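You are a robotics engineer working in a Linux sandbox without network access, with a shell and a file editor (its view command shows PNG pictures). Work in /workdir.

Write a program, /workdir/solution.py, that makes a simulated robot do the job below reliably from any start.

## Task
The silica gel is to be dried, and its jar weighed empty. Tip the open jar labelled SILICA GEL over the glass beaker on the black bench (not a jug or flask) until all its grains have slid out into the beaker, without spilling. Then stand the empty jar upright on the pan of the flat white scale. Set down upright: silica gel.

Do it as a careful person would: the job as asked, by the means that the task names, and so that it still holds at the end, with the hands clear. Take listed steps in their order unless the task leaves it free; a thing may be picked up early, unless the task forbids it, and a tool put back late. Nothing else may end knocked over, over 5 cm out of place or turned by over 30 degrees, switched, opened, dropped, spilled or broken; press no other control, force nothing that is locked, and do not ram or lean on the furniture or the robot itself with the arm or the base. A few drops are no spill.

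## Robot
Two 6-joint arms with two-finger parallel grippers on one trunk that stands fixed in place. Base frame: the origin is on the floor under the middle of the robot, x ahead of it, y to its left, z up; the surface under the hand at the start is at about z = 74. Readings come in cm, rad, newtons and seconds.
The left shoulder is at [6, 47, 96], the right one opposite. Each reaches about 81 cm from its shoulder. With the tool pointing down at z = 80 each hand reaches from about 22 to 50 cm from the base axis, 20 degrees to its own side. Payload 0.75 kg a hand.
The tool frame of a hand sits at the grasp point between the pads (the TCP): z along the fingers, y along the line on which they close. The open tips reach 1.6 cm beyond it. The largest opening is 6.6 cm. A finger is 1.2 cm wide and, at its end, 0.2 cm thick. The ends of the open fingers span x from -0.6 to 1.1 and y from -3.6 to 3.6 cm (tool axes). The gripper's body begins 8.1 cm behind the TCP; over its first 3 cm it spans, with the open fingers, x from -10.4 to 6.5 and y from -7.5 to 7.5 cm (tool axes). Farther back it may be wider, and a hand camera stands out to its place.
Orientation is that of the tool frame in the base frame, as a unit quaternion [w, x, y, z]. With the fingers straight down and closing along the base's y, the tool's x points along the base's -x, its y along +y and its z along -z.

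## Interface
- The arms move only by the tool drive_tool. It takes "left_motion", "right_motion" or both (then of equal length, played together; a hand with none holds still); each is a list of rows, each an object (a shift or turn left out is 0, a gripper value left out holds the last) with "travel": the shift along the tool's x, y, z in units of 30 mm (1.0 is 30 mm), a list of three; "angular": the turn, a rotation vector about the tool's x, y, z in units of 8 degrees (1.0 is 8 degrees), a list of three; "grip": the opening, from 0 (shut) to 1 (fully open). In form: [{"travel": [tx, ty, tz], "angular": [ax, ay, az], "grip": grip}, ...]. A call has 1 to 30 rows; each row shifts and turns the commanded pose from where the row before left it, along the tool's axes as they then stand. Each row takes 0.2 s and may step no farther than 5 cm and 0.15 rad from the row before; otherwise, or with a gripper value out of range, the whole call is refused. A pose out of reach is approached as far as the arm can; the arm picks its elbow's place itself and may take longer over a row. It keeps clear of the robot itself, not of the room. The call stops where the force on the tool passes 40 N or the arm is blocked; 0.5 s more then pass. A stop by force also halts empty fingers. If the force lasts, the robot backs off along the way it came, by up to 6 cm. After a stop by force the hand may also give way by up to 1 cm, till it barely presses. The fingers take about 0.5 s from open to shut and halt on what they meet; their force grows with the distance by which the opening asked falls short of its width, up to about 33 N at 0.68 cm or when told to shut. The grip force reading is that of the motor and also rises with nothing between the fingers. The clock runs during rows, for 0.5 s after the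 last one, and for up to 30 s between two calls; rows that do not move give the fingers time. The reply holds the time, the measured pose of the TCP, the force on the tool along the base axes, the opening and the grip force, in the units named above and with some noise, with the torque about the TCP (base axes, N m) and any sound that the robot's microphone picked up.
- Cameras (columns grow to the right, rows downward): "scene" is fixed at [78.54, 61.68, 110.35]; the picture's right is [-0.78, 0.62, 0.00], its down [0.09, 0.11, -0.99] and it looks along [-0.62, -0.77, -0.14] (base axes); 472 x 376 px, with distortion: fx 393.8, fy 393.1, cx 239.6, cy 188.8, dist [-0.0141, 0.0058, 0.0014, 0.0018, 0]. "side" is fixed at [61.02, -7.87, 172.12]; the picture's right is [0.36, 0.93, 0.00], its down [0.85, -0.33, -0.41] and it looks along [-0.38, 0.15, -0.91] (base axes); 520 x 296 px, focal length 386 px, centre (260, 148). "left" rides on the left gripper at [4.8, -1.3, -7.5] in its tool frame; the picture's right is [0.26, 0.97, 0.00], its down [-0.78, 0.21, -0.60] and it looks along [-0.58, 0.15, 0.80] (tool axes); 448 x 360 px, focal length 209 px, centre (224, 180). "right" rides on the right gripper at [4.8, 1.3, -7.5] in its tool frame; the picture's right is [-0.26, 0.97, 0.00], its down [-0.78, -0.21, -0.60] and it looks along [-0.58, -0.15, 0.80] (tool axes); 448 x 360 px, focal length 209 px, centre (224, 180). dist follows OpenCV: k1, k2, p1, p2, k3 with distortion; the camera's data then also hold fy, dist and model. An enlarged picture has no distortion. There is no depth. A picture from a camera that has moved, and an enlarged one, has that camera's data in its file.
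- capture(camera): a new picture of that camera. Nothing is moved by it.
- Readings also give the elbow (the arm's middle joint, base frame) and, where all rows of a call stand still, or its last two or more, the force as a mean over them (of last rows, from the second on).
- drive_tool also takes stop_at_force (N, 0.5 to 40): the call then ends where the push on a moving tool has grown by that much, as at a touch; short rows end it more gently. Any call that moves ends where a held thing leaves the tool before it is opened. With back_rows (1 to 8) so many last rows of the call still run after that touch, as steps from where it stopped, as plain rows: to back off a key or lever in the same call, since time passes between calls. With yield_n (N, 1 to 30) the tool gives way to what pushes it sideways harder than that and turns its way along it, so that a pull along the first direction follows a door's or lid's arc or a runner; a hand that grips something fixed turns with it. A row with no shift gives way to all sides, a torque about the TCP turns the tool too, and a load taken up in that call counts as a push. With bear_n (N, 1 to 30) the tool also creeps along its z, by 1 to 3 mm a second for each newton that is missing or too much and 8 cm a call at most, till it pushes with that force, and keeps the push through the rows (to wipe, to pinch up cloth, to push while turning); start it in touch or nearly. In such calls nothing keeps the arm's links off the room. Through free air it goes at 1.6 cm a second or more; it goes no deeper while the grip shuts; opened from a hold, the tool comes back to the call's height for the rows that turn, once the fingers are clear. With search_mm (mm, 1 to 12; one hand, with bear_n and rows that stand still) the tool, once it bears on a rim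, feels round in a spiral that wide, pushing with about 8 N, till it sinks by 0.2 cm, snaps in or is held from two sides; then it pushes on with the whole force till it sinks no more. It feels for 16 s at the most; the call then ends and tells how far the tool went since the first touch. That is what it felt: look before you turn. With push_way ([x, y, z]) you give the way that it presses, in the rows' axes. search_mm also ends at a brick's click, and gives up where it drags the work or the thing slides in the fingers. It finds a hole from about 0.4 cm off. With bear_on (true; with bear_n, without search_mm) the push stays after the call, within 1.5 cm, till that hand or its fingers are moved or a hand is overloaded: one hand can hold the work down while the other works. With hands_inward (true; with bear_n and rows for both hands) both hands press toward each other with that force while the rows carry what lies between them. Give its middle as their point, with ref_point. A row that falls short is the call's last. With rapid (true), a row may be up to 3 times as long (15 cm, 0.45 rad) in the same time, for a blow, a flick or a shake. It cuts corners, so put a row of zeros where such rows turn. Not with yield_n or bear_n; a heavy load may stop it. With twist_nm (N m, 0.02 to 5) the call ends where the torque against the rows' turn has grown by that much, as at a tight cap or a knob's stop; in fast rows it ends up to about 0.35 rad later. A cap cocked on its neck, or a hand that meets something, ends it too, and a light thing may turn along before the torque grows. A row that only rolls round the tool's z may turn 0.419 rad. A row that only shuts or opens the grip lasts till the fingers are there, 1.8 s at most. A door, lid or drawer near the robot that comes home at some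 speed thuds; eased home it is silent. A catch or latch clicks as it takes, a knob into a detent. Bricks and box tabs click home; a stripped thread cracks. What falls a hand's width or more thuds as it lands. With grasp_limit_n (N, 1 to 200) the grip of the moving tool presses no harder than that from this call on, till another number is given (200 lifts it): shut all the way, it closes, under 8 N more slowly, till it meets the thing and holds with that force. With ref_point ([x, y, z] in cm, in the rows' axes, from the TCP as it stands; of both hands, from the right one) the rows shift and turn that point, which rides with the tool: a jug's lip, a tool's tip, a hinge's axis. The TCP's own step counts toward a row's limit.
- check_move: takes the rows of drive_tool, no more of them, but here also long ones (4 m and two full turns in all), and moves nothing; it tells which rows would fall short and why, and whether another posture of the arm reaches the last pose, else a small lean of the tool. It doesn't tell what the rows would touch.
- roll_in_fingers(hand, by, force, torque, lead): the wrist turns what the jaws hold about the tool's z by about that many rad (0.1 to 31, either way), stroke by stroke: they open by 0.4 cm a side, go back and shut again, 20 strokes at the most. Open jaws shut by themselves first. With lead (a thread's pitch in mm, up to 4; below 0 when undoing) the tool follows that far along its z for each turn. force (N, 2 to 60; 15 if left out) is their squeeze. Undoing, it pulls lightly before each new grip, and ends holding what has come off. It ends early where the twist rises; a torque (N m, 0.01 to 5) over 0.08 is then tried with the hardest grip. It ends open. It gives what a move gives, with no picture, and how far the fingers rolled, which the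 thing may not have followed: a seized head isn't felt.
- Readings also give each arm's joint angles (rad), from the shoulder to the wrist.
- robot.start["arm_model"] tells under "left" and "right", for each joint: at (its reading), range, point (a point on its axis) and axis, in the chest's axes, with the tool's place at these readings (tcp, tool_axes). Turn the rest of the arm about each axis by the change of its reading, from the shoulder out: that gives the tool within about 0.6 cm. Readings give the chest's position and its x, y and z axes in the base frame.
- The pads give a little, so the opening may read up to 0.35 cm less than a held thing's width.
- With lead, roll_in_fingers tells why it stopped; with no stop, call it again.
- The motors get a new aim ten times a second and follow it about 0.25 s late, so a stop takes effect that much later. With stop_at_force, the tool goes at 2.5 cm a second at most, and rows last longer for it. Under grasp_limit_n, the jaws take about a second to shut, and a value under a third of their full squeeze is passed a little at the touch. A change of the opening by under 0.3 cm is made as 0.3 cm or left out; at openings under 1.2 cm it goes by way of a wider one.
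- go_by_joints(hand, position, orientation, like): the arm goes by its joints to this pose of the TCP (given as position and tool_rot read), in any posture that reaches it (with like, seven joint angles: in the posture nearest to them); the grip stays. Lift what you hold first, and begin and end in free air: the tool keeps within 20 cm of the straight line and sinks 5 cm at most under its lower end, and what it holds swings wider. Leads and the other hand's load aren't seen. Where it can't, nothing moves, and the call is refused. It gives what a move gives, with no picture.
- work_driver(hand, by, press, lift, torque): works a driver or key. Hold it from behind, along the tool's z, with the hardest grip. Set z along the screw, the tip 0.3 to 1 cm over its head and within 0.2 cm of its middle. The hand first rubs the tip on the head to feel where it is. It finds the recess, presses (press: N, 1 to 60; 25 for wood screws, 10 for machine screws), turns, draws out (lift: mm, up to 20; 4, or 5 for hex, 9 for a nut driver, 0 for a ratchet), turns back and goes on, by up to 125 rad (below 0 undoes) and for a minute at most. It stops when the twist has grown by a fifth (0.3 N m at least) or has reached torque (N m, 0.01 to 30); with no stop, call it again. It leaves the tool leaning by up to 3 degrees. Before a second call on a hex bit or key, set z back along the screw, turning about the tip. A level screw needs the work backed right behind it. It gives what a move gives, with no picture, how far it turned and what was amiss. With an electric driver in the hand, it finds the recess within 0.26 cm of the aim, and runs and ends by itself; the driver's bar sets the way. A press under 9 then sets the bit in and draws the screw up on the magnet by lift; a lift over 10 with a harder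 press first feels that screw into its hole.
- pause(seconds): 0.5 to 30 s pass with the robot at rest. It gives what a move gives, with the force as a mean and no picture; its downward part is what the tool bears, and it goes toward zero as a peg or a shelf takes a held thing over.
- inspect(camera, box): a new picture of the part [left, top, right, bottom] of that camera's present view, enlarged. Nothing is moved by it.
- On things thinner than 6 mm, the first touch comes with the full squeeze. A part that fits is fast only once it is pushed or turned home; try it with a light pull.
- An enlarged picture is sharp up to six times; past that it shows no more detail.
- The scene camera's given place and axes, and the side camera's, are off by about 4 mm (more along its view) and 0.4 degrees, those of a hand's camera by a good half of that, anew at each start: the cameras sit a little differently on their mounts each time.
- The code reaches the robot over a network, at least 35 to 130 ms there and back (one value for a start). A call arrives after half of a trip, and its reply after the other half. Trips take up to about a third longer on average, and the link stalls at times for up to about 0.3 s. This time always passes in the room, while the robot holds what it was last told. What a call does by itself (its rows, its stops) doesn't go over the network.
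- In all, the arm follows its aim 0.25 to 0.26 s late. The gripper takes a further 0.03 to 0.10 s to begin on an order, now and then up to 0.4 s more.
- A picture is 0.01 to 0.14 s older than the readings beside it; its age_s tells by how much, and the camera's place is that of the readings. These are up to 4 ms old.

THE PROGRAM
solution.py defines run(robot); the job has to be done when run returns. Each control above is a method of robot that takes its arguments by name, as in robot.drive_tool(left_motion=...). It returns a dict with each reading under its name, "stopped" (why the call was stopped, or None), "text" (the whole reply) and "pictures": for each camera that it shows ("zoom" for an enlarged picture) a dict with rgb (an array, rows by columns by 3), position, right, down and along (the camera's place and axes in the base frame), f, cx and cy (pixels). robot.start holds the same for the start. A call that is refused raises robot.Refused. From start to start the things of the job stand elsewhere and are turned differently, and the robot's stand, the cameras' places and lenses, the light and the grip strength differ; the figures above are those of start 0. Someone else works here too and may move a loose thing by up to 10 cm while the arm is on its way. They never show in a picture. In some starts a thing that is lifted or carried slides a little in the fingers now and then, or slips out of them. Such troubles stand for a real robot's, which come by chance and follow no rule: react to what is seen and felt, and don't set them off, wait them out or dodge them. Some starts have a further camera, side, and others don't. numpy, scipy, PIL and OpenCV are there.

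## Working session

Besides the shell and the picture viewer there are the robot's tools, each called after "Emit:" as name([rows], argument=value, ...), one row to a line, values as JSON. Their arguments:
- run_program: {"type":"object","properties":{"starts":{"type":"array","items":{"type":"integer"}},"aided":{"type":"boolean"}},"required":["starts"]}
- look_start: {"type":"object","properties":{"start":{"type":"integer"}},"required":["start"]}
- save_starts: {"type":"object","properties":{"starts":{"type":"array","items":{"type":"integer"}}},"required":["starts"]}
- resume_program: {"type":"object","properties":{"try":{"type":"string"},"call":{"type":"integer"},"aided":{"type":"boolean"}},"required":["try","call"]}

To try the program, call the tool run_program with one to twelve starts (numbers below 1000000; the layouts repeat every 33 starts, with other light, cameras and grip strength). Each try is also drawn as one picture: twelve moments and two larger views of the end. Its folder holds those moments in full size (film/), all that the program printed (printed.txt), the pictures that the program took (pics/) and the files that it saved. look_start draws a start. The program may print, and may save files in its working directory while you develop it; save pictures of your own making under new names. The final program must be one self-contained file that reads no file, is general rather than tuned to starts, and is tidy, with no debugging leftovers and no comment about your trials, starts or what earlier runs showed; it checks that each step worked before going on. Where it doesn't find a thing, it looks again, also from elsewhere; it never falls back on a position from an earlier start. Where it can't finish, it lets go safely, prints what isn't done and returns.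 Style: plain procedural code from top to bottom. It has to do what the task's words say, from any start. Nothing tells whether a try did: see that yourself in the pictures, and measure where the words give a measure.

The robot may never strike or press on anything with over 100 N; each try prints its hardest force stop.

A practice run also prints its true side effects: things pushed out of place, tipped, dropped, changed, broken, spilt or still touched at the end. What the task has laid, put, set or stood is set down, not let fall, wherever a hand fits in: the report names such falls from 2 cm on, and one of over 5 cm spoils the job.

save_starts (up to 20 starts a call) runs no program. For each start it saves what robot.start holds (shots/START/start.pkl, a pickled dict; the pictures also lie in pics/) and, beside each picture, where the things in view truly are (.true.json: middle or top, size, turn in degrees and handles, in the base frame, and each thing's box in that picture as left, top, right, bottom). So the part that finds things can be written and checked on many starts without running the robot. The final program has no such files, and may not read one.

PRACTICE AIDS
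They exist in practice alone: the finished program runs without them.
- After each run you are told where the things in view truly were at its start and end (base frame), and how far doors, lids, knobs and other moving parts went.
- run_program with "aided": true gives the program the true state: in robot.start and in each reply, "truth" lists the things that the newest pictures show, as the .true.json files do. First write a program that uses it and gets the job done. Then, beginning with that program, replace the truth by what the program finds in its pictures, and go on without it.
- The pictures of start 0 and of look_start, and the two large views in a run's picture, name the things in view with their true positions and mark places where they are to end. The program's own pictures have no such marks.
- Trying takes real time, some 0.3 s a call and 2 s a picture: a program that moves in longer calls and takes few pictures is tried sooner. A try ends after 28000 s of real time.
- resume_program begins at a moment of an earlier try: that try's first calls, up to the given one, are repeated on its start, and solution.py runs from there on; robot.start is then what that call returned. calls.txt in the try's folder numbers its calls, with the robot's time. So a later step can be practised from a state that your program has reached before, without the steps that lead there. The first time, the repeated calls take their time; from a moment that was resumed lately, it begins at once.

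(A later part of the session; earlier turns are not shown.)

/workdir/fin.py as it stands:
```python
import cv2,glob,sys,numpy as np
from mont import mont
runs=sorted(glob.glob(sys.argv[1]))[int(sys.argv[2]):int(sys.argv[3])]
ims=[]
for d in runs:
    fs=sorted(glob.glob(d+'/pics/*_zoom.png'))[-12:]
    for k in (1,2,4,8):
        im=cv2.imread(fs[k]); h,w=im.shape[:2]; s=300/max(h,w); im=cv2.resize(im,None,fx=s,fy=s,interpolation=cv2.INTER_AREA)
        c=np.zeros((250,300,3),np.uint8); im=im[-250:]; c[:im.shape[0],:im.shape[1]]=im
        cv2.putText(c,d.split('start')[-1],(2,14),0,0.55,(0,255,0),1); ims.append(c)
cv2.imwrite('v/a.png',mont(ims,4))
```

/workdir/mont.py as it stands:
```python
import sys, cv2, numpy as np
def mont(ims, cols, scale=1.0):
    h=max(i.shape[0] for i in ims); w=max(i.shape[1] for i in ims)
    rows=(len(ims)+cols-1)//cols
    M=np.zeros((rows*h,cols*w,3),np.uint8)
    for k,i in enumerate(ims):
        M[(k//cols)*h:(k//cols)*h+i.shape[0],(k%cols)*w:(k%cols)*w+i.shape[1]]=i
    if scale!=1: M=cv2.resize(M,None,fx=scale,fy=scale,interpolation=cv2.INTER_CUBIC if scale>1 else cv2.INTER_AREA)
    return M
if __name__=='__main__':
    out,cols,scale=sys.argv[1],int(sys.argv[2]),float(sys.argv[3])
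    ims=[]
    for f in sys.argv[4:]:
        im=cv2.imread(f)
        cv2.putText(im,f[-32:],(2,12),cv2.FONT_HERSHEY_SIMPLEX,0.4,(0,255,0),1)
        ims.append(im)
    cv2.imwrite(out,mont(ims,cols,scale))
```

View /workdir/v/a.png

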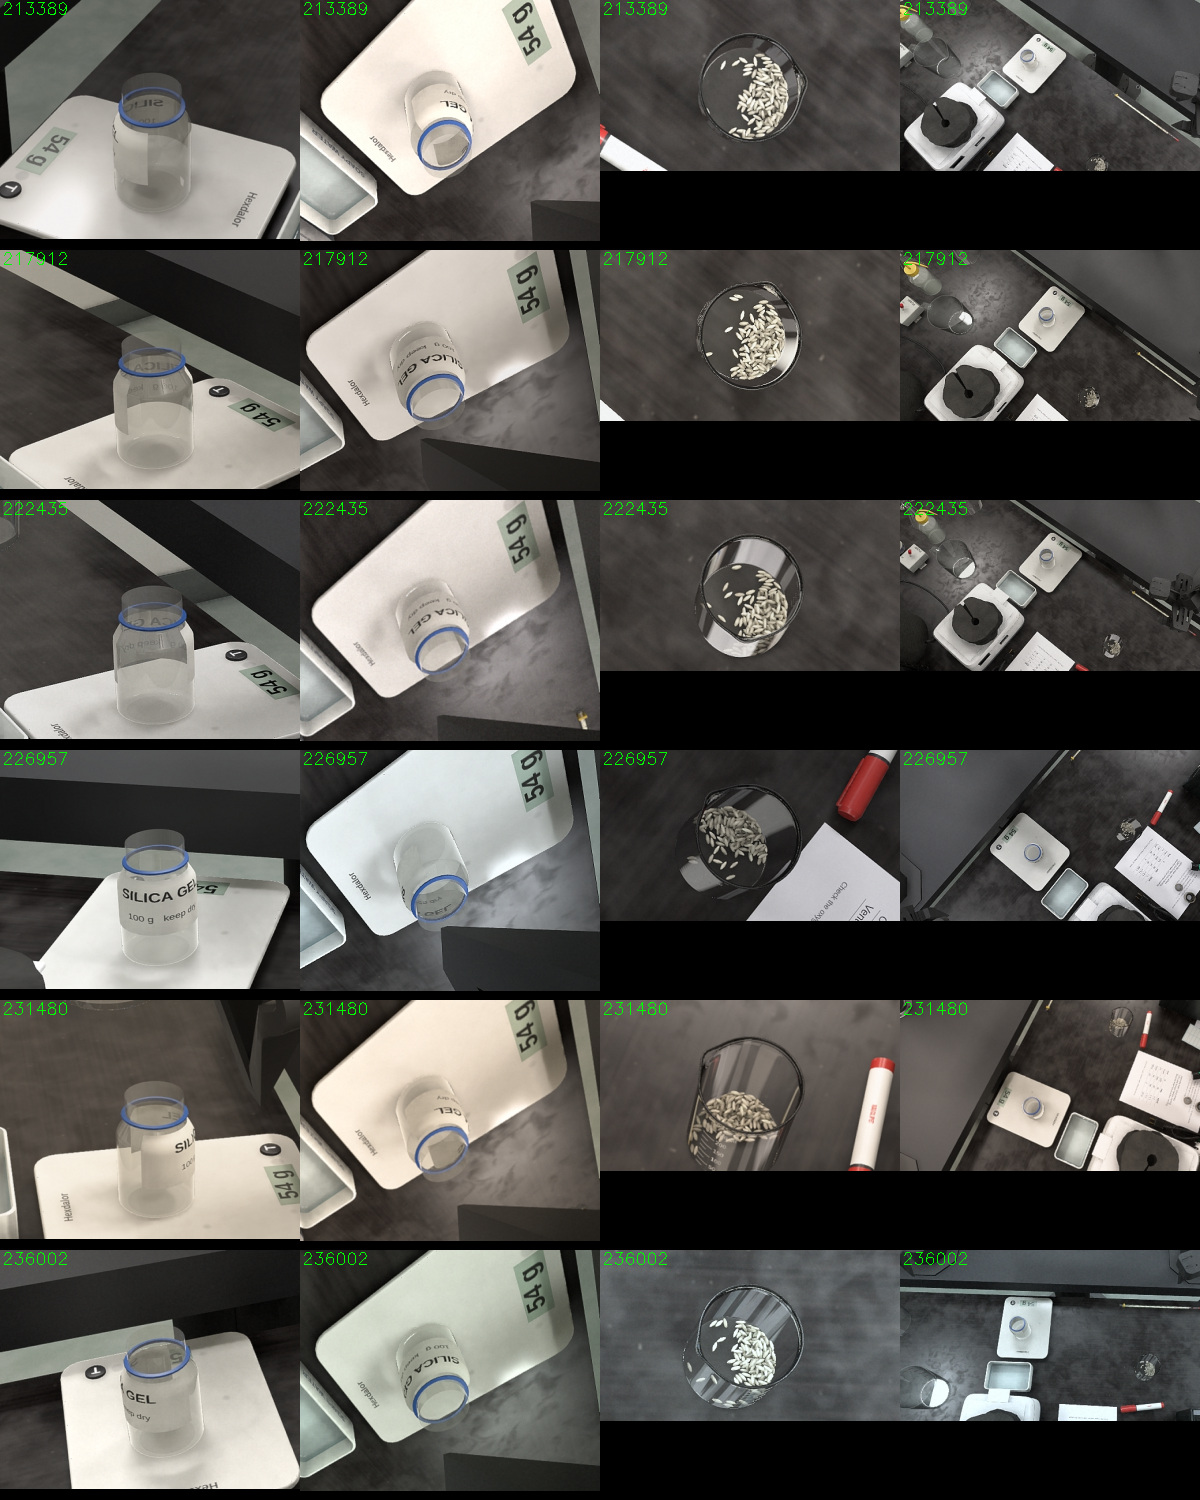

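Emit:
run_program(starts=[240524,245047,249569,254092,258614,263136,272182,330008,333328,336614,339910,343230])

```text
start 240524: the program ran to its end; ended at 128 s after 161 calls; force stops 0; side effects: none; picture: runs/032_start240524/film.png
truly, at the start (base frame, cm): silica gel jar middle [46.7, -7.0, 78.6], turned -70.0 degrees; lab beaker middle [44.5, 23.7, 78.7], turned -85.0 degrees; bench scale pan top [32.3, -17.0, 75.8], turned -90.0 degrees; bench scale middle [30.5, -17.0, 74.9], turned -90.0 degrees; bench scale tare button middle [21.9, -22.5, 75.9], slid to -0.0 (shut 0.0, open 0.2); lab thermometer middle [21.0, 30.0, 74.5], turned -90.0 degrees; soapy water tray middle [47.8, -20.0, 76.1], turned -90.0 degrees; slit foam collar middle [66.5, -18.6, 90.7]
truly, at the end (base frame, cm): silica gel jar middle [32.0, -16.4, 80.4], turned -83.0 degrees; lab beaker middle [44.5, 23.7, 78.7], turned -85.0 degrees; bench scale pan top [32.3, -17.0, 75.8], turned -90.0 degrees; front organiser lid middle [59.7, 47.7, 89.6], turned to -0.0 degrees (shut 0.0, open 100.0); measuring jug middle [54.0, -45.0, 81.2], turned -70.0 degrees; lid middle [49.0, 56.0, 82.9], turned -90.0 degrees; lab thermometer middle [21.0, 30.0, 74.5], turned -90.0 degrees; bench scale middle [30.5, -17.0, 74.9], turned -90.0 degrees; second organiser lid middle [65.4, 47.7, 89.6], turned to -0.0 degrees (shut 0.0, open 100.0); water jug middle [28.5, -64.5, 84.5], turned -140.0 degrees; soapy water tray middle [47.8, -20.0, 76.1], turned -90.0 degrees; slit foam collar middle [66.5, -18.6, 90.7]; silica sand jar middle [49.0, 56.0, 78.6], turned -90.0 degrees; foam pad middle [66.2, -18.4, 88.2]; ultrasonic cleaner lid middle [66.2, -19.6, 86.7],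 turned to -0.0 degrees (shut 0.0, open 100.0); marker pen middle [55.5, 22.5, 74.9], turned -82.0 degrees
truly, parts that move: bench scale tare button slides from 0 (shut) to 2 (open) mm: -0 at the start, -0 to -0 on the way, -0 at the end; front organiser lid turns from 0 (shut) to 100 (open) degrees: -0 at the start, -0 to -0 on the way, -0 at the end; second organiser lid turns from 0 (shut) to 100 (open) degrees: -0 at the start, -0 to -0 on the way, -0 at the end; ultrasonic cleaner lid turns from 0 (shut) to 100 (open) degrees: -0 at the start, -0 to -0 on the way, -0 at the end; third organiser lid turns from 0 (shut) to 100 (open) degrees: -0 at the start, -0 to -0 on the way, -0 at the end; ultrasonic cleaner start key slides from 0 (shut) to 2 (open) mm: -0 at the start, -0 to -0 on the way, -0 at the end; spare valve knob turns from 0 (shut) to 180 (open) degrees: -0 at the start, -0 to -0 on the way, -0 at the end; rear organiser lid turns from 0 (shut) to 100 (open) degrees: -0 at the start, -0 to -0 on the way, -0 at the end
Done: the gel is poured and the jar stands on the scale.

start 245047: the program ran to its end; ended at 120 s after 163 calls; force stops 0; side effects: none; picture: runs/032_start245047/film.png
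truly, at the start (base frame, cm): silica gel jar middle [47.4, 0.8, 78.6], turned -85.0 degrees; lab beaker middle [43.8, 18.5, 78.7], turned 138.0 degrees; bench scale pan top [32.3, -17.0, 75.8], turned -90.0 degrees; bench scale middle [30.5, -17.0, 74.9], turned -90.0 degrees; bench scale tare button middle [21.9, -22.5, 75.9], slid to -0.0 (shut 0.0, open 0.2); lab thermometer middle [21.0, 30.0, 74.5], turned -90.0 degrees; soapy water tray middle [47.8, -20.0, 76.1], turned -90.0 degrees; slit foam collar middle [66.5, -18.7, 90.7]; foam pad middle [66.2, -18.4, 88.2]
truly, at the end (base frame, cm): silica gel jar middle [32.3, -17.8, 80.4], turned -130.0 degrees; lab beaker middle [43.8, 18.5, 78.7], turned 138.0 degrees; bench scale pan top [32.3, -17.0, 75.8], turned -90.0 degrees; front organiser lid middle [59.7, 47.7, 89.6], turned to -0.0 degrees (shut 0.0, open 100.0); measuring jug middle [54.0, -45.0, 81.2], turned -70.0 degrees; bench scale tare button middle [21.9, -22.5, 75.9], slid to -0.0 (shut 0.0, open 0.2); lab thermometer middle [21.0, 30.0, 74.5], turned -90.0 degrees; lid middle [49.0, 56.0, 82.9], turned -90.0 degrees; bench scale middle [30.5, -17.0, 74.9], turned -90.0 degrees; water jug middle [28.5, -64.5, 84.5], turned -140.0 degrees; soapy water tray middle [47.8, -20.0, 76.1], turned -90.0 degrees; second organiser lid middle [65.4, 47.7, 89.6], turned to -0.0 degrees (shut 0.0, open 100.0); slit foam collar middle [66.5, -18.7, 90.7]; silica sand jar middle [49.0, 56.0, 78.6], turned -90.0 degrees; foam pad middle [66.2, -18.4, 88.2]; ultrasonic cleaner lid middle [66.2, -19.6, 86.7], turned to -0.0 degrees (shut 0.0, open 100.0)
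truly, parts that move: bench scale tare button slides from 0 (shut) to 2 (open) mm: -0 at the start, -0 to -0 on the way, -0 at the end; front organiser lid turns from 0 (shut) to 100 (open) degrees: -0 at the start, -0 to -0 on the way, -0 at the end; second organiser lid turns from 0 (shut) to 100 (open) degrees: -0 at the start, -0 to -0 on the way, -0 at the end; ultrasonic cleaner lid turns from 0 (shut) to 100 (open) degrees: -0 at the start, -0 to -0 on the way, -0 at the end; ultrasonic cleaner start key slides from 0 (shut) to 2 (open) mm: -0 at the start, -0 to -0 on the way, -0 at the end; spare valve knob turns from 0 (shut) to 180 (open) degrees: -0 at the start, -0 to -0 on the way, -0 at the end; third organiser lid turns from 0 (shut) to 100 (open) degrees: -0 at the start, -0 to -0 on the way, -0 at the end; rear organiser lid turns from 0 (shut) to 100 (open) degrees: -0 at the start, -0 to -0 on the way, -0 at the end
Done: the gel is poured and the jar stands on the scale.

start 249569: the program ran to its end; ended at 170 s after 207 calls; force stops 0; side effects: none; picture: runs/032_start249569/film.png
truly, at the start (base frame, cm): silica gel jar middle [46.7, 6.6, 78.6], turned 147.0 degrees; lab beaker middle [44.7, 17.5, 78.7], turned -35.0 degrees; bench scale pan top [32.3, -17.0, 75.8], turned -90.0 degrees; bench scale middle [30.5, -17.0, 74.9], turned -90.0 degrees; bench scale tare button middle [21.9, -22.5, 75.9], slid to -0.0 (shut 0.0, open 0.2); soapy water tray middle [47.8, -20.0, 76.1], turned -90.0 degrees; lab thermometer middle [21.0, 30.0, 74.5], turned -90.0 degrees
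truly, at the end (base frame, cm): silica gel jar middle [32.9, -18.0, 80.4], turned 59.0 degrees; lab beaker middle [44.7, 17.5, 78.7], turned -35.0 degrees; bench scale pan top [32.3, -17.0, 75.8], turned -90.0 degrees; front organiser lid middle [59.7, 47.7, 89.6], turned to -0.0 degrees (shut 0.0, open 100.0); measuring jug middle [54.0, -45.0, 81.2], turned -70.0 degrees; lab thermometer middle [21.0, 30.0, 74.5], turned -90.0 degrees; bench scale tare button middle [21.9, -22.5, 75.9], slid to -0.0 (shut 0.0, open 0.2); bench scale middle [30.5, -17.0, 74.9], turned -90.0 degrees; soapy water tray middle [47.8, -20.0, 76.1], turned -90.0 degrees; second organiser lid middle [65.4, 47.7, 89.6], turned to -0.0 degrees (shut 0.0, open 100.0); slit foam collar middle [66.5, -18.6, 90.7]; silica sand jar middle [49.0, 56.0, 78.6], turned -90.0 degrees; foam pad middle [66.2, -18.4, 88.2]; ultrasonic cleaner lid middle [66.2, -19.6, 86.7], turned to -0.0 degrees (shut 0.0, open 100.0); marker pen middle [55.5, 22.5, 74.9], turned -82.0 degrees
truly, parts that move: bench scale tare button slides from 0 (shut) to 2 (open) mm: -0 at the start, -0 to -0 on the way, -0 at the end; front organiser lid turns from 0 (shut) to 100 (open) degrees: -0 at the start, -0 to -0 on the way, -0 at the end; second organiser lid turns from 0 (shut) to 100 (open) degrees: -0 at the start, -0 to -0 on the way, -0 at the end; ultrasonic cleaner lid turns from 0 (shut) to 100 (open) degrees: -0 at the start, -0 to -0 on the way, -0 at the end; ultrasonic cleaner start key slides from 0 (shut) to 2 (open) mm: -0 at the start, -0 to -0 on the way, -0 at the end; spare valve knob turns from 0 (shut) to 180 (open) degrees: -0 at the start, -0 to -0 on the way, -0 at the end; third organiser lid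 turns from 0 (shut) to 100 (open) degrees: -0 at the start, -0 to -0 on the way, -0 at the end; rear organiser lid turns from 0 (shut) to 100 (open) degrees: -0 at the start, -0 to -0 on the way, -0 at the end
Done: the gel is poured and the jar stands on the scale.

start 254092: the program ran to its end; ended at 128 s after 164 calls; force stops 0; side effects: none; picture: runs/032_start254092/film.png
truly, at the start (base frame, cm): silica gel jar middle [43.0, 5.3, 78.6], turned 107.0 degrees; lab beaker middle [43.1, 16.8, 78.7], turned 48.0 degrees; bench scale pan top [32.3, -17.0, 75.8], turned -90.0 degrees; bench scale middle [30.5, -17.0, 74.9], turned -90.0 degrees; bench scale tare button middle [21.9, -22.5, 75.9], slid to -0.0 (shut 0.0, open 0.2); lab thermometer middle [21.0, 30.0, 74.5], turned -90.0 degrees; soapy water tray middle [47.8, -20.0, 76.1], turned -90.0 degrees; slit foam collar middle [66.5, -18.7, 90.7]; foam pad middle [66.2, -18.4, 88.2]
truly, at the end (base frame, cm): silica gel jar middle [32.5, -16.9, 80.4], turned 33.0 degrees; lab beaker middle [43.1, 16.8, 78.7], turned 48.0 degrees; bench scale pan top [32.3, -17.0, 75.8], turned -90.0 degrees; front organiser lid middle [59.7, 47.7, 89.6], turned to -0.0 degrees (shut 0.0, open 100.0); measuring jug middle [54.0, -45.0, 81.2], turned -70.0 degrees; lab thermometer middle [21.0, 30.0, 74.5], turned -90.0 degrees; bench scale tare button middle [21.9, -22.5, 75.9], slid to -0.0 (shut 0.0, open 0.2); lid middle [49.0, 56.0, 82.9], turned -90.0 degrees; bench scale middle [30.5, -17.0, 74.9], turned -90.0 degrees; soapy water tray middle [47.8, -20.0, 76.1], turned -90.0 degrees; second organiser lid middle [65.4, 47.7, 89.6], turned to -0.0 degrees (shut 0.0, open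 100.0); slit foam collar middle [66.5, -18.7, 90.7]; silica sand jar middle [49.0, 56.0, 78.6], turned -90.0 degrees; foam pad middle [66.2, -18.4, 88.2]; ultrasonic cleaner lid middle [66.2, -19.6, 86.7], turned to -0.0 degrees (shut 0.0, open 100.0); marker pen middle [55.5, 22.5, 74.9], turned -82.0 degrees
truly, parts that move: bench scale tare button slides from 0 (shut) to 2 (open) mm: -0 at the start, -0 to -0 on the way, -0 at the end; front organiser lid turns from 0 (shut) to 100 (open) degrees: -0 at the start, -0 to -0 on the way, -0 at the end; second organiser lid turns from 0 (shut) to 100 (open) degrees: -0 at the start, -0 to -0 on the way, -0 at the end; ultrasonic cleaner lid turns from 0 (shut) to 100 (open) degrees: -0 at the start, -0 to -0 on the way, -0 at the end; third organiser lid turns from 0 (shut) to 100 (open) degrees: -0 at the start, -0 to -0 on the way, -0 at the end; ultrasonic cleaner start key slides from 0 (shut) to 2 (open) mm: -0 at the start, -0 to -0 on the way, -0 at the end; spare valve knob turns from 0 (shut) to 180 (open) degrees: -0 at the start, -0 to -0 on the way, -0 at the end; rear organiser lid turns from 0 (shut) to 100 (open) degrees: -0 at the start, -0 to -0 on the way, -0 at the end
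Done: the gel is poured and the jar stands on the scale.

start 258614: the program ran to its end; ended at 128 s after 163 calls; force stops 0; side effects: none; picture: runs/032_start258614/film.png
truly, at the start (base frame, cm): silica gel jar middle [52.7, 6.9, 78.6], turned -107.0 degrees; lab beaker middle [49.2, 29.7, 78.7], turned -24.0 degrees; bench scale pan top [37.3, -12.0, 75.8], turned -90.0 degrees; bench scale middle [35.5, -12.0, 74.9], turned -90.0 degrees; bench scale tare button middle [26.9, -17.5, 75.9], slid to -0.0 (shut 0.0, open 0.2); lab thermometer middle [26.0, 35.0, 74.5], turned -90.0 degrees; marker pen middle [60.5, 27.5, 74.9], turned -82.0 degrees; soapy water tray middle [52.8, -15.0, 76.1], turned -90.0 degrees
truly, at the end (base frame, cm): silica gel jar middle [37.5, -12.3, 80.4], turned -128.0 degrees; lab beaker middle [49.2, 29.7, 78.7], turned -24.0 degrees; bench scale pan top [37.3, -12.0, 75.8], turned -90.0 degrees; lab thermometer middle [26.0, 35.0, 74.5], turned -90.0 degrees; water jug middle [33.5, -59.5, 84.5], turned -140.0 degrees; bench scale tare button middle [26.9, -17.5, 75.9], slid to -0.0 (shut 0.0, open 0.2); measuring jug middle [59.0, -40.0, 81.2], turned -70.0 degrees; bench scale middle [35.5, -12.0, 74.9], turned -90.0 degrees; front organiser lid middle [64.7, 52.7, 89.6], turned to -0.0 degrees (shut 0.0, open 100.0); lid middle [54.0, 61.0, 82.9], turned -90.0 degrees; wash bottle middle [54.1, -57.1, 84.5], turned -50.0 degrees; soapy water tray middle [52.8, -15.0, 76.1], turned -90.0 degrees
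truly, parts that move: bench scale tare button slides from 0 (shut) to 2 (open) mm: -0 at the start, -0 to -0 on the way, -0 at the end; front organiser lid turns from 0 (shut) to 100 (open) degrees: -0 at the start, -0 to -0 on the way, -0 at the end; second organiser lid turns from 0 (shut) to 100 (open) degrees: -0 at the start, -0 to -0 on the way, -0 at the end; third organiser lid turns from 0 (shut) to 100 (open) degrees: -0 at the start, -0 to -0 on the way, -0 at the end; rear organiser lid turns from 0 (shut) to 100 (open) degrees: -0 at the start, -0 to -0 on the way, -0 at the end; ultrasonic cleaner start key slides from 0 (shut) to 2 (open) mm: -0 at the start, -0 to -0 on the way, -0 at the end; ultrasonic cleaner lid turns from 0 (shut) to 100 (open) degrees: -0 at the start, -0 to -0 on the way, -0 at the end; spare valve knob turns from 0 (shut) to 180 (open) degrees: -0 at the start, -0 to -0 on the way, -0 at the end
Done: the gel is poured and the jar stands on the scale.

start 263136: the program ran to its end; ended at 152 s after 190 calls; force stops 0; side effects: none; picture: runs/032_start263136/film.png
truly, at the start (base frame, cm): silica gel jar middle [44.2, -2.6, 78.6], turned 51.0 degrees; lab beaker middle [45.0, 8.4, 78.7], turned -97.0 degrees; bench scale pan top [32.3, -17.0, 75.8], turned -90.0 degrees; bench scale middle [30.5, -17.0, 74.9], turned -90.0 degrees; bench scale tare button middle [21.9, -22.5, 75.9], slid to -0.0 (shut 0.0, open 0.2); soapy water tray middle [47.8, -20.0, 76.1], turned -90.0 degrees; slit foam collar middle [66.5, -18.7, 90.7]; lab thermometer middle [21.0, 30.0, 74.5], turned -90.0 degrees; foam pad middle [66.2, -18.4, 88.2]; ultrasonic cleaner lid middle [66.2, -19.6, 86.7], turned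 to -0.0 degrees (shut 0.0, open 100.0); ultrasonic cleaner start key middle [65.4, -9.3, 81.5], slid to -0.0 (shut 0.0, open 0.2); measuring jug middle [54.0, -45.0, 81.2], turned -70.0 degrees
truly, at the end (base frame, cm): silica gel jar middle [32.5, -16.8, 80.4], turned 110.0 degrees; lab beaker middle [45.0, 8.4, 78.7], turned -97.0 degrees; bench scale pan top [32.3, -17.0, 75.8], turned -90.0 degrees; front organiser lid middle [59.7, 47.7, 89.6], turned to -0.0 degrees (shut 0.0, open 100.0); measuring jug middle [54.0, -45.0, 81.2], turned -70.0 degrees; lab thermometer middle [21.0, 30.0, 74.5], turned -90.0 degrees; bench scale tare button middle [21.9, -22.5, 75.9], slid to -0.0 (shut 0.0, open 0.2); lid middle [49.0, 56.0, 82.9], turned -90.0 degrees; bench scale middle [30.5, -17.0, 74.9], turned -90.0 degrees; soapy water tray middle [47.8, -20.0, 76.1], turned -90.0 degrees; water jug middle [28.5, -64.5, 84.5], turned -140.0 degrees; second organiser lid middle [65.4, 47.7, 89.6], turned to -0.0 degrees (shut 0.0, open 100.0); slit foam collar middle [66.5, -18.7, 90.7]; silica sand jar middle [49.0, 56.0, 78.6], turned -90.0 degrees; foam pad middle [66.2, -18.4, 88.2]; ultrasonic cleaner lid middle [66.2, -19.6, 86.7], turned to -0.0 degrees (shut 0.0, open 100.0)
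truly, parts that move: bench scale tare button slides from 0 (shut) to 2 (open) mm: -0 at the start, -0 to -0 on the way, -0 at the end; ultrasonic cleaner lid turns from 0 (shut) to 100 (open) degrees: -0 at the start, -0 to -0 on the way, -0 at the end; ultrasonic cleaner start key slides from 0 (shut) to 2 (open) mm: -0 at the start, -0 to -0 on the way, -0 at the end; front organiser lid turns from 0 (shut) to 100 (open) degrees: -0 at the start, -0 to -0 on the way, -0 at the end; second organiser lid turns from 0 (shut) to 100 (open) degrees: -0 at the start, -0 to -0 on the way, -0 at the end; spare valve knob turns from 0 (shut) to 180 (open) degrees: -0 at the start, -0 to -0 on the way, -0 at the end
Done: the gel is poured and the jar stands on the scale.

start 272182: the program ran to its end; ended at 161 s after 219 calls; force stops 0; side effects: none; picture: runs/032_start272182/film.png
truly, at the start (base frame, cm): silica gel jar middle [44.2, -0.2, 78.6], turned 96.0 degrees; lab beaker middle [46.8, 8.8, 78.7], turned 175.0 degrees; bench scale pan top [32.3, -17.0, 75.8], turned -90.0 degrees; bench scale middle [30.5, -17.0, 74.9], turned -90.0 degrees; bench scale tare button middle [21.9, -22.5, 75.9], slid to -0.0 (shut 0.0, open 0.2); lab thermometer middle [21.0, 30.0, 74.5], turned -90.0 degrees; soapy water tray middle [47.8, -20.0, 76.1], turned -90.0 degrees; slit foam collar middle [66.5, -18.7, 90.7]
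truly, at the end (base frame, cm): silica gel jar middle [33.0, -15.6, 80.4], turned 109.0 degrees; lab beaker middle [46.8, 8.8, 78.7], turned 175.0 degrees; bench scale pan top [32.3, -17.0, 75.8], turned -90.0 degrees; front organiser lid middle [59.7, 47.7, 89.6], turned to -0.0 degrees (shut 0.0, open 100.0); measuring jug middle [54.0, -45.0, 81.2], turned -70.0 degrees; bench scale tare button middle [21.9, -22.5, 75.9], slid to -0.0 (shut 0.0, open 0.2); lab thermometer middle [21.0, 30.0, 74.5], turned -90.0 degrees; lid middle [49.0, 56.0, 82.9], turned -90.0 degrees; bench scale middle [30.5, -17.0, 74.9], turned -90.0 degrees; soapy water tray middle [47.8, -20.0, 76.1], turned -90.0 degrees; water jug middle [28.5, -64.5, 84.5], turned -140.0 degrees; second organiser lid middle [65.4, 47.7, 89.6], turned to -0.0 degrees (shut 0.0, open 100.0); slit foam collar middle [66.5, -18.7, 90.7]; silica sand jar middle [49.0, 56.0, 78.6], turned -90.0 degrees; foam pad middle [66.2, -18.4, 88.2]; ultrasonic cleaner lid middle [66.2, -19.6, 86.7], turned to -0.0 degrees (shut 0.0, open 100.0)
truly, parts that move: bench scale tare button slides from 0 (shut) to 2 (open) mm: -0 at the start, -0 to -0 on the way, -0 at the end; front organiser lid turns from 0 (shut) to 100 (open) degrees: -0 at the start, -0 to -0 on the way, -0 at the end; second organiser lid turns from 0 (shut) to 100 (open) degrees: -0 at the start, -0 to -0 on the way, -0 at the end; ultrasonic cleaner lid turns from 0 (shut) to 100 (open) degrees: -0 at the start, -0 to -0 on the way, -0 at the end; ultrasonic cleaner start key slides from 0 (shut) to 2 (open) mm: -0 at the start, -0 to -0 on the way, -0 at the end; spare valve knob turns from 0 (shut) to 180 (open) degrees: -0 at the start,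 -0 to -0 on the way, -0 at the end
Done: the gel is poured and the jar stands on the scale.

start 330008: the program ran to its end; ended at 160 s after 211 calls; force stops 0; side effects: none; picture: runs/032_start330008/film.png
truly, at the start (base frame, cm): silica gel jar middle [43.2, -8.2, 78.6], turned 121.0 degrees; lab beaker middle [45.7, 2.5, 78.7], turned -157.0 degrees; bench scale pan top [32.3, -22.0, 75.8], turned -90.0 degrees; bench scale middle [30.5, -22.0, 74.9], turned -90.0 degrees; bench scale tare button middle [21.9, -27.5, 75.9], slid to -0.0 (shut 0.0, open 0.2); soapy water tray middle [47.8, -25.0, 76.1], turned -90.0 degrees; slit foam collar middle [66.5, -23.6, 90.7]; foam pad middle [66.2, -23.4, 88.2]; ultrasonic cleaner lid middle [66.2, -24.6, 86.7], turned to -0.0 degrees (shut 0.0, open 100.0); lab thermometer middle [21.0, 25.0, 74.5], turned -90.0 degrees; measuring jug middle [54.0, -50.0, 81.2], turned -70.0 degrees; ultrasonic cleaner start key middle [65.4, -14.3, 81.5], slid to -0.0 (shut 0.0, open 0.2); ultrasonic cleaner middle [67.1, -24.4, 80.2], turned -91.0 degrees; marker pen middle [55.5, 17.5, 74.9], turned -82.0 degrees
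truly, at the end (base frame, cm): silica gel jar middle [33.9, -21.1, 80.4], turned -172.0 degrees; lab beaker middle [45.7, 2.5, 78.7], turned -157.0 degrees; bench scale pan top [32.3, -22.0, 75.8], turned -90.0 degrees; front organiser lid middle [59.7, 42.7, 89.6], turned to -0.0 degrees (shut 0.0, open 100.0); lid middle [49.0, 51.0, 82.9], turned -90.0 degrees; bench scale tare button middle [21.9, -27.5, 75.9], slid to -0.0 (shut 0.0, open 0.2); bench scale middle [30.5, -22.0, 74.9], turned -90.0 degrees; measuring jug middle [54.0, -50.0, 81.2], turned -70.0 degrees; lab thermometer middle [21.0, 25.0, 74.5], turned -90.0 degrees; soapy water tray middle [47.8, -25.0, 76.1], turned -90.0 degrees; second organiser lid middle [65.4, 42.7, 89.6], turned to -0.0 degrees (shut 0.0, open 100.0); slit foam collar middle [66.5, -23.6, 90.7]; silica sand jar middle [49.0, 51.0, 78.6], turned -90.0 degrees; foam pad middle [66.2, -23.4, 88.2]; ultrasonic cleaner lid middle [66.2, -24.6, 86.7], turned to -0.0 degrees (shut 0.0, open 100.0); water jug middle [28.5, -69.5, 84.5], turned -140.0 degrees
truly, parts that move: bench scale tare button slides from 0 (shut) to 2 (open) mm: -0 at the start, -0 to -0 on the way, -0 at the end; ultrasonic cleaner lid turns from 0 (shut) to 100 (open) degrees: -0 at the start, -0 to -0 on the way, -0 at the end; ultrasonic cleaner start key slides from 0 (shut) to 2 (open) mm: -0 at the start, -0 to -0 on the way, -0 at the end; front organiser lid turns from 0 (shut) to 100 (open) degrees: -0 at the start, -0 to -0 on the way, -0 at the end; second organiser lid turns from 0 (shut) to 100 (open) degrees: -0 at the start, -0 to -0 on the way, -0 at the end; spare valve knob turns from 0 (shut) to 180 (open) degrees: -0 at the start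, -0 to -0 on the way, -0 at the end
Done: the gel is poured and the jar stands on the scale.

start 333328: the program ran to its end; ended at 134 s after 166 calls; force stops 0; side effects: none; picture: runs/032_start333328/film.png
truly, at the start (base frame, cm): silica gel jar middle [49.2, -9.1, 78.6], turned 158.0 degrees; lab beaker middle [43.7, 2.2, 78.7], turned 93.0 degrees; bench scale pan top [32.3, -22.0, 75.8], turned -90.0 degrees; bench scale middle [30.5, -22.0, 74.9], turned -90.0 degrees; lab thermometer middle [21.0, 25.0, 74.5], turned -90.0 degrees; bench scale tare button middle [21.9, -27.5, 75.9], slid to -0.0 (shut 0.0, open 0.2); soapy water tray middle [47.8, -25.0, 76.1], turned -90.0 degrees; slit foam collar middle [66.5, -23.7, 90.7]; marker pen middle [55.5, 17.5, 74.9], turned -82.0 degrees; foam pad middle [66.2, -23.4, 88.2]
truly, at the end (base frame, cm): silica gel jar middle [33.0, -21.5, 80.4], turned -164.0 degrees; lab beaker middle [43.7, 2.2, 78.7], turned 93.0 degrees; bench scale pan top [32.3, -22.0, 75.8], turned -90.0 degrees; front organiser lid middle [59.7, 42.7, 89.6], turned to -0.0 degrees (shut 0.0, open 100.0); lid middle [49.0, 51.0, 82.9], turned -90.0 degrees; bench scale tare button middle [21.9, -27.5, 75.9], slid to -0.0 (shut 0.0, open 0.2); bench scale middle [30.5, -22.0, 74.9], turned -90.0 degrees; measuring jug middle [54.0, -50.0, 81.2], turned -70.0 degrees; soapy water tray middle [47.8, -25.0, 76.1], turned -90.0 degrees; lab thermometer middle [21.0, 25.0, 74.5], turned -90.0 degrees; slit foam collar middle [66.5, -23.7, 90.7]; second organiser lid middle [65.4, 42.7, 89.6], turned to -0.0 degrees (shut 0.0, open 100.0); silica sand jar middle [49.0, 51.0, 78.6], turned -90.0 degrees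; foam pad middle [66.2, -23.4, 88.2]; ultrasonic cleaner lid middle [66.2, -24.6, 86.7], turned to -0.0 degrees (shut 0.0, open 100.0); water jug middle [28.5, -69.5, 84.5], turned -140.0 degrees
truly, parts that move: bench scale tare button slides from 0 (shut) to 2 (open) mm: -0 at the start, -0 to -0 on the way, -0 at the end; front organiser lid turns from 0 (shut) to 100 (open) degrees: -0 at the start, -0 to -0 on the way, -0 at the end; second organiser lid turns from 0 (shut) to 100 (open) degrees: -0 at the start, -0 to -0 on the way, -0 at the end; third organiser lid turns from 0 (shut) to 100 (open) degrees: -0 at the start, -0 to -0 on the way, -0 at the end; ultrasonic cleaner lid turns from 0 (shut) to 100 (open) degrees: -0 at the start, -0 to -0 on the way, -0 at the end; ultrasonic cleaner start key slides from 0 (shut) to 2 (open) mm: -0 at the start, -0 to -0 on the way, -0 at the end; spare valve knob turns from 0 (shut) to 180 (open) degrees: -0 at the start, -0 to -0 on the way, -0 at the end
Done: the gel is poured and the jar stands on the scale.

start 336614: the program ran to its end; ended at 129 s after 163 calls; force stops 0; side effects: none; picture: runs/032_start336614/film.png
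truly, at the start (base frame, cm): silica gel jar middle [48.2, -11.8, 78.6], turned -110.0 degrees; lab beaker middle [43.1, 23.9, 78.7], turned 99.0 degrees; bench scale pan top [32.3, -22.0, 75.8], turned -90.0 degrees; bench scale middle [30.5, -22.0, 74.9], turned -90.0 degrees; bench scale tare button middle [21.9, -27.5, 75.9], slid to -0.0 (shut 0.0, open 0.2); lab thermometer middle [21.0, 25.0, 74.5], turned -90.0 degrees; soapy water tray middle [47.8, -25.0, 76.1], turned -90.0 degrees; marker pen middle [55.5, 17.5, 74.9], turned -82.0 degrees; slit foam collar middle [66.5, -23.6, 90.7]
truly, at the end (base frame, cm): silica gel jar middle [32.0, -21.4, 80.4], turned -114.0 degrees; lab beaker middle [43.1, 23.9, 78.7], turned 99.0 degrees; bench scale pan top [32.3, -22.0, 75.8], turned -90.0 degrees; front organiser lid middle [59.7, 42.7, 89.6], turned to -0.0 degrees (shut 0.0, open 100.0); lid middle [49.0, 51.0, 82.9], turned -90.0 degrees; bench scale middle [30.5, -22.0, 74.9], turned -90.0 degrees; measuring jug middle [54.0, -50.0, 81.2], turned -70.0 degrees; soapy water tray middle [47.8, -25.0, 76.1], turned -90.0 degrees; second organiser lid middle [65.4, 42.7, 89.6], turned to -0.0 degrees (shut 0.0, open 100.0); lab thermometer middle [21.0, 25.0, 74.5], turned -90.0 degrees; silica sand jar middle [49.0, 51.0, 78.6], turned -90.0 degrees; slit foam collar middle [66.5, -23.6, 90.7]; foam pad middle [66.2, -23.4, 88.2]; ultrasonic cleaner lid middle [66.2, -24.6, 86.7], turned to -0.0 degrees (shut 0.0, open 100.0); third organiser lid middle [71.1, 42.7, 89.6], turned to -0.0 degrees (shut 0.0, open 100.0); water jug middle [28.5, -69.5, 84.5], turned -140.0 degrees
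truly, parts that move: bench scale tare button slides from 0 (shut) to 2 (open) mm: -0 at the start, -0 to -0 on the way, -0 at the end; front organiser lid turns from 0 (shut) to 100 (open) degrees: -0 at the start, -0 to -0 on the way, -0 at the end; second organiser lid turns from 0 (shut) to 100 (open) degrees: -0 at the start, -0 to -0 on the way, -0 at the end; third organiser lid turns from 0 (shut) to 100 (open) degrees: -0 at the start, -0 to -0 on the way, -0 at the end; ultrasonic cleaner lid turns from 0 (shut) to 100 (open) degrees: -0 at the start, -0 to -0 on the way, -0 at the end; ultrasonic cleaner start key slides from 0 (shut) to 2 (open) mm: -0 at the start, -0 to -0 on the way, -0 at the end; spare valve knob turns from 0 (shut) to 180 (open) degrees: -0 at the start, -0 to -0 on the way, -0 at the end; rear organiser lid turns from 0 (shut) to 100 (open) degrees: -0 at the start, -0 to -0 on the way, -0 at the end
Done: the gel is poured and the jar stands on the scale.

start 339910: the program ran to its end; ended at 284 s after 372 calls; force stops 0; side effects: none; picture: runs/032_start339910/film.png
truly, at the start (base frame, cm): silica gel jar middle [53.6, -9.2, 78.6], turned 88.0 degrees; lab beaker middle [50.6, 5.1, 78.7], turned 90.0 degrees; bench scale pan top [37.3, -22.0, 75.8], turned -90.0 degrees; bench scale middle [35.5, -22.0, 74.9], turned -90.0 degrees; bench scale tare button middle [26.9, -27.5, 75.9], slid to -0.0 (shut 0.0, open 0.2); soapy water tray middle [52.8, -25.0, 76.1], turned -90.0 degrees; lab thermometer middle [26.0, 25.0, 74.5], turned -90.0 degrees; slit foam collar middle [71.5, -23.6, 90.7]; foam pad middle [71.2, -23.4, 88.2]; ultrasonic cleaner lid middle [71.2, -24.6, 86.7], turned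 to -0.0 degrees (shut 0.0, open 100.0); ultrasonic cleaner start key middle [70.4, -14.3, 81.5], slid to -0.0 (shut 0.0, open 0.2); measuring jug middle [59.0, -50.0, 81.2], turned -70.0 degrees
truly, at the end (base frame, cm): silica gel jar middle [38.0, -21.4, 80.4], turned -127.0 degrees; lab beaker middle [50.6, 5.1, 78.7], turned 90.0 degrees; bench scale pan top [37.3, -22.0, 75.8], turned -90.0 degrees; bench scale tare button middle [26.9, -27.5, 75.9], slid to -0.0 (shut 0.0, open 0.2); bench scale middle [35.5, -22.0, 74.9], turned -90.0 degrees; lab thermometer middle [26.0, 25.0, 74.5], turned -90.0 degrees; lid middle [54.0, 51.0, 82.9], turned -90.0 degrees; front organiser lid middle [64.7, 42.7, 89.6], turned to -0.0 degrees (shut 0.0, open 100.0); soapy water tray middle [52.8, -25.0, 76.1], turned -90.0 degrees; silica sand jar middle [54.0, 51.0, 78.6], turned -90.0 degrees; measuring jug middle [59.0, -50.0, 81.2], turned -70.0 degrees; second organiser lid middle [70.4, 42.7, 89.6], turned to -0.0 degrees (shut 0.0, open 100.0); slit foam collar middle [71.5, -23.6, 90.7]; water jug middle [33.5, -69.5, 84.5], turned -140.0 degrees
truly, parts that move: bench scale tare button slides from 0 (shut) to 2 (open) mm: -0 at the start, -0 to -0 on the way, -0 at the end; ultrasonic cleaner lid turns from 0 (shut) to 100 (open) degrees: -0 at the start, -0 to -0 on the way, -0 at the end; ultrasonic cleaner start key slides from 0 (shut) to 2 (open) mm: -0 at the start, -0 to -0 on the way, -0 at the end; front organiser lid turns from 0 (shut) to 100 (open) degrees: -0 at the start, -0 to -0 on the way, -0 at the end; second organiser lid turns from 0 (shut) to 100 (open) degrees: -0 at the start, -0 to -0 on the way, -0 at the end; spare valve knob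 turns from 0 (shut) to 180 (open) degrees: -0 at the start, -0 to -0 on the way, -0 at the end
The jar sits badly in the fingers and is put back.
The jar sits badly in the fingers and is put back.
Done: the gel is poured and the jar stands on the scale.

start 343230: the program ran to its end; ended at 123 s after 163 calls; force stops 0; side effects: none; picture: runs/032_start343230/film.png
truly, at the start (base frame, cm): silica gel jar middle [44.7, 0.4, 78.6], turned -102.0 degrees; lab beaker middle [45.3, 19.8, 78.7], turned 159.0 degrees; bench scale pan top [32.3, -17.0, 75.8], turned -90.0 degrees; bench scale middle [30.5, -17.0, 74.9], turned -90.0 degrees; bench scale tare button middle [21.9, -22.5, 75.9], slid to -0.0 (shut 0.0, open 0.2); lab thermometer middle [21.0, 30.0, 74.5], turned -90.0 degrees; soapy water tray middle [47.8, -20.0, 76.1], turned -90.0 degrees; slit foam collar middle [66.5, -18.7, 90.7]; foam pad middle [66.2, -18.4, 88.2]
truly, at the end (base frame, cm): silica gel jar middle [32.8, -17.0, 80.4], turned -135.0 degrees; lab beaker middle [45.3, 19.8, 78.7], turned 159.0 degrees; bench scale pan top [32.3, -17.0, 75.8], turned -90.0 degrees; front organiser lid middle [59.7, 47.7, 89.6], turned to -0.0 degrees (shut 0.0, open 100.0); measuring jug middle [54.0, -45.0, 81.2], turned -70.0 degrees; bench scale tare button middle [21.9, -22.5, 75.9], slid to -0.0 (shut 0.0, open 0.2); lid middle [49.0, 56.0, 82.9], turned -90.0 degrees; lab thermometer middle [21.0, 30.0, 74.5], turned -90.0 degrees; bench scale middle [30.5, -17.0, 74.9], turned -90.0 degrees; water jug middle [28.5, -64.5, 84.5], turned -140.0 degrees; soapy water tray middle [47.8, -20.0, 76.1], turned -90.0 degrees; second organiser lid middle [65.4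, 47.7, 89.6], turned to -0.0 degrees (shut 0.0, open 100.0); slit foam collar middle [66.5, -18.7, 90.7]; silica sand jar middle [49.0, 56.0, 78.6], turned -90.0 degrees; foam pad middle [66.2, -18.4, 88.2]; ultrasonic cleaner lid middle [66.2, -19.6, 86.7], turned to -0.0 degrees (shut 0.0, open 100.0)
truly, parts that move: bench scale tare button slides from 0 (shut) to 2 (open) mm: -0 at the start, -0 to -0 on the way, -0 at the end; front organiser lid turns from 0 (shut) to 100 (open) degrees: -0 at the start, -0 to -0 on the way, -0 at the end; second organiser lid turns from 0 (shut) to 100 (open) degrees: -0 at the start, -0 to -0 on the way, -0 at the end; ultrasonic cleaner lid turns from 0 (shut) to 100 (open) degrees: -0 at the start, -0 to -0 on the way, -0 at the end; third organiser lid turns from 0 (shut) to 100 (open) degrees: -0 at the start, -0 to -0 on the way, -0 at the end; ultrasonic cleaner start key slides from 0 (shut) to 2 (open) mm: -0 at the start, -0 to -0 on the way, -0 at the end; spare valve knob turns from 0 (shut) to 180 (open) degrees: -0 at the start, -0 to -0 on the way, -0 at the end; rear organiser lid turns from 0 (shut) to 100 (open) degrees: -0 at the start, -0 to -0 on the way, -0 at the end
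Done: the gel is poured and the jar stands on the scale.
```

```bash
cd /workdir; sed -i 's/for k in (1,2,4,8)/for k in (1,4,8)/; s/mont(ims,4)/mont(ims,6)/' fin.py; python3 fin.py 'runs/032_*' 0 12; cat cs.py; for r in 032_start343230 032_start249569 032_start263136 032_start272182 032_start330008 032_start339910 031_start236002; do echo $r; python3 cs.py $r; done
```

```text
import sys,itertools
L=[l.split() for l in open('runs/%s/calls.txt'%sys.argv[1])]
out=[]
for k,g in itertools.groupby(L,key=lambda l:l[3]):
    g=list(g); c={'inspect':'i','drive_tool':'D','go_by_joints':'J','pause':'P'}.get(k,k)
    out.append((c+str(len(g))) if c=='i' else '%s%d[%s@%s]'%(c,len(g),g[-1][0],g[-1][1].split('.')[0]))
print(' '.join(out))
032_start343230
J2[2@4] i14 J1[17@12] i8 J1[26@16] i8 J1[35@21] D2[37@23] i7 D2[46@27] i7 D5[58@39] i4 J1[63@43] i7 D1[71@51] i8 D1[80@56] i8 D1[89@62] i4 D5[98@73] P1[99@75] D3[102@84] i5 D1[108@87] i5 J1[114@90] i6 D1[121@93] i4 D4[129@99] i4 D4[137@105] i4 D9[150@119] J1[151@121] i12
032_start249569
J2[2@4] i15 J1[18@14] i8 J1[27@19] i8 J1[36@25] D2[38@27] i7 D2[47@32] i7 D6[60@45] i4 D1[65@52] i7 D2[74@62] i8 D1[83@67] i12 D2[97@78] i4 J1[102@81] i7 D2[111@91] i8 D1[120@96] i12 D1[133@103] i4 D5[142@116] P1[143@118] D3[146@127] i5 D1[152@130] i5 J1[158@134] i6 D1[165@137] i4 D4[173@145] i4 D4[181@151] i4 D8[193@164] J1[194@167] i12
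032_start263136
J2[2@4] i14 J1[17@12] i8 J1[26@17] i8 J1[35@22] D3[38@26] J1[39@29] i12 J1[52@35] i8 J1[61@40] D2[63@42] i7 D1[71@45] i7 D6[84@58] i4 D1[89@63] i7 D1[97@71] i8 D1[106@77] i8 D1[115@82] i4 D5[124@95] P1[125@97] D3[128@106] i5 D1[134@110] i5 D1[140@117] i6 D1[147@120] i4 D4[155@127] i4 D4[163@133] i4 D8[175@146] J1[176@149] i12
032_start272182
J2[2@4] i14 J1[17@12] i8 J1[26@16] i8 J1[35@20] D1[36@22] i7 D2[45@25] i7 D5[57@37] i4 J1[62@40] i7 D2[71@50] i8 D1[80@56] i19 D2[101@67] i4 J1[106@69] i7 D2[115@79] i8 D1[124@84] i19 D1[144@92] i4 D5[153@105] P1[154@107] D3[157@117] i5 D1[163@121] i5 D1[169@128] i6 D1[176@131] i4 D4[184@137] i4 D4[192@142] i4 D9[205@156] J1[206@159] i12
032_start330008
J2[2@4] i15 J1[18@12] i8 J1[27@16] i8 J1[36@21] D2[38@24] i7 D1[46@26] i7 D5[58@39] i4 D1[63@44] i7 D2[72@53] i8 D1[81@58] i16 D3[100@70] i4 J1[105@72] i7 D1[113@81] i8 D1[122@86] i12 D1[135@92] i4 D5[144@104] P1[145@106] D3[148@117] i5 D1[154@120] i5 D1[160@126] i6 D1[167@130] i4 D4[175@136] i4 D4[183@141] i4 D9[196@155] J1[197@158] i12
032_start339910
J2[2@4] i18 J1[21@14] i8 J1[30@18] i8 J1[39@23] D2[41@25] i7 D2[50@29] i7 D6[63@43] i4 D1[68@50] i4 D4[76@56] i4 D4[84@61] i4 D8[96@74] J1[97@77] i12 J1[110@81] i8 J1[119@86] D2[121@89] i7 D2[130@92] i7 D6[143@105] i4 D1[148@112] i4 D4[156@118] i4 D4[164@124] i4 D8[176@137] J1[177@139] i12 J1[190@144] i8 J1[199@148] D2[201@151] i7 D1[209@154] i7 D4[220@165] i4 D1[225@170] i7 D1[233@178] i8 D1[242@183] i20 D3[265@195] i4 J1[270@198] i7 D2[279@208] i8 D1[288@213] i8 D1[297@219] i4 D5[306@231] P1[307@233] D3[310@243] i5 D1[316@247] i5 J1[322@251] i6 D1[329@255] i4 D4[337@260] i4 D4[345@266] i4 D9[358@280] J1[359@282] i12
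031_start236002
J2[2@4] i16 J1[19@12] i8 J1[28@17] i8 J1[37@21] D1[38@23] i7 D1[46@25] i7 D5[58@37] i4 D1[63@41] i4 D4[71@48] i4 D4[79@53] i4 D8[91@67] J1[92@70] i12 J1[105@74] i7 J1[113@78] D1[114@80] i7 D1[122@82] i7 D5[134@93] i4 J1[139@97] i7 D2[148@107] i8 D1[157@112] i8 D1[166@117] i16 D5[187@133] P1[188@135] D3[191@144] i5 D1[197@148] i5 J1[203@151] i6 D1[210@154] i4 D4[218@160] i4 D4[226@165] i4 D8[238@177] J1[239@180] i12
```

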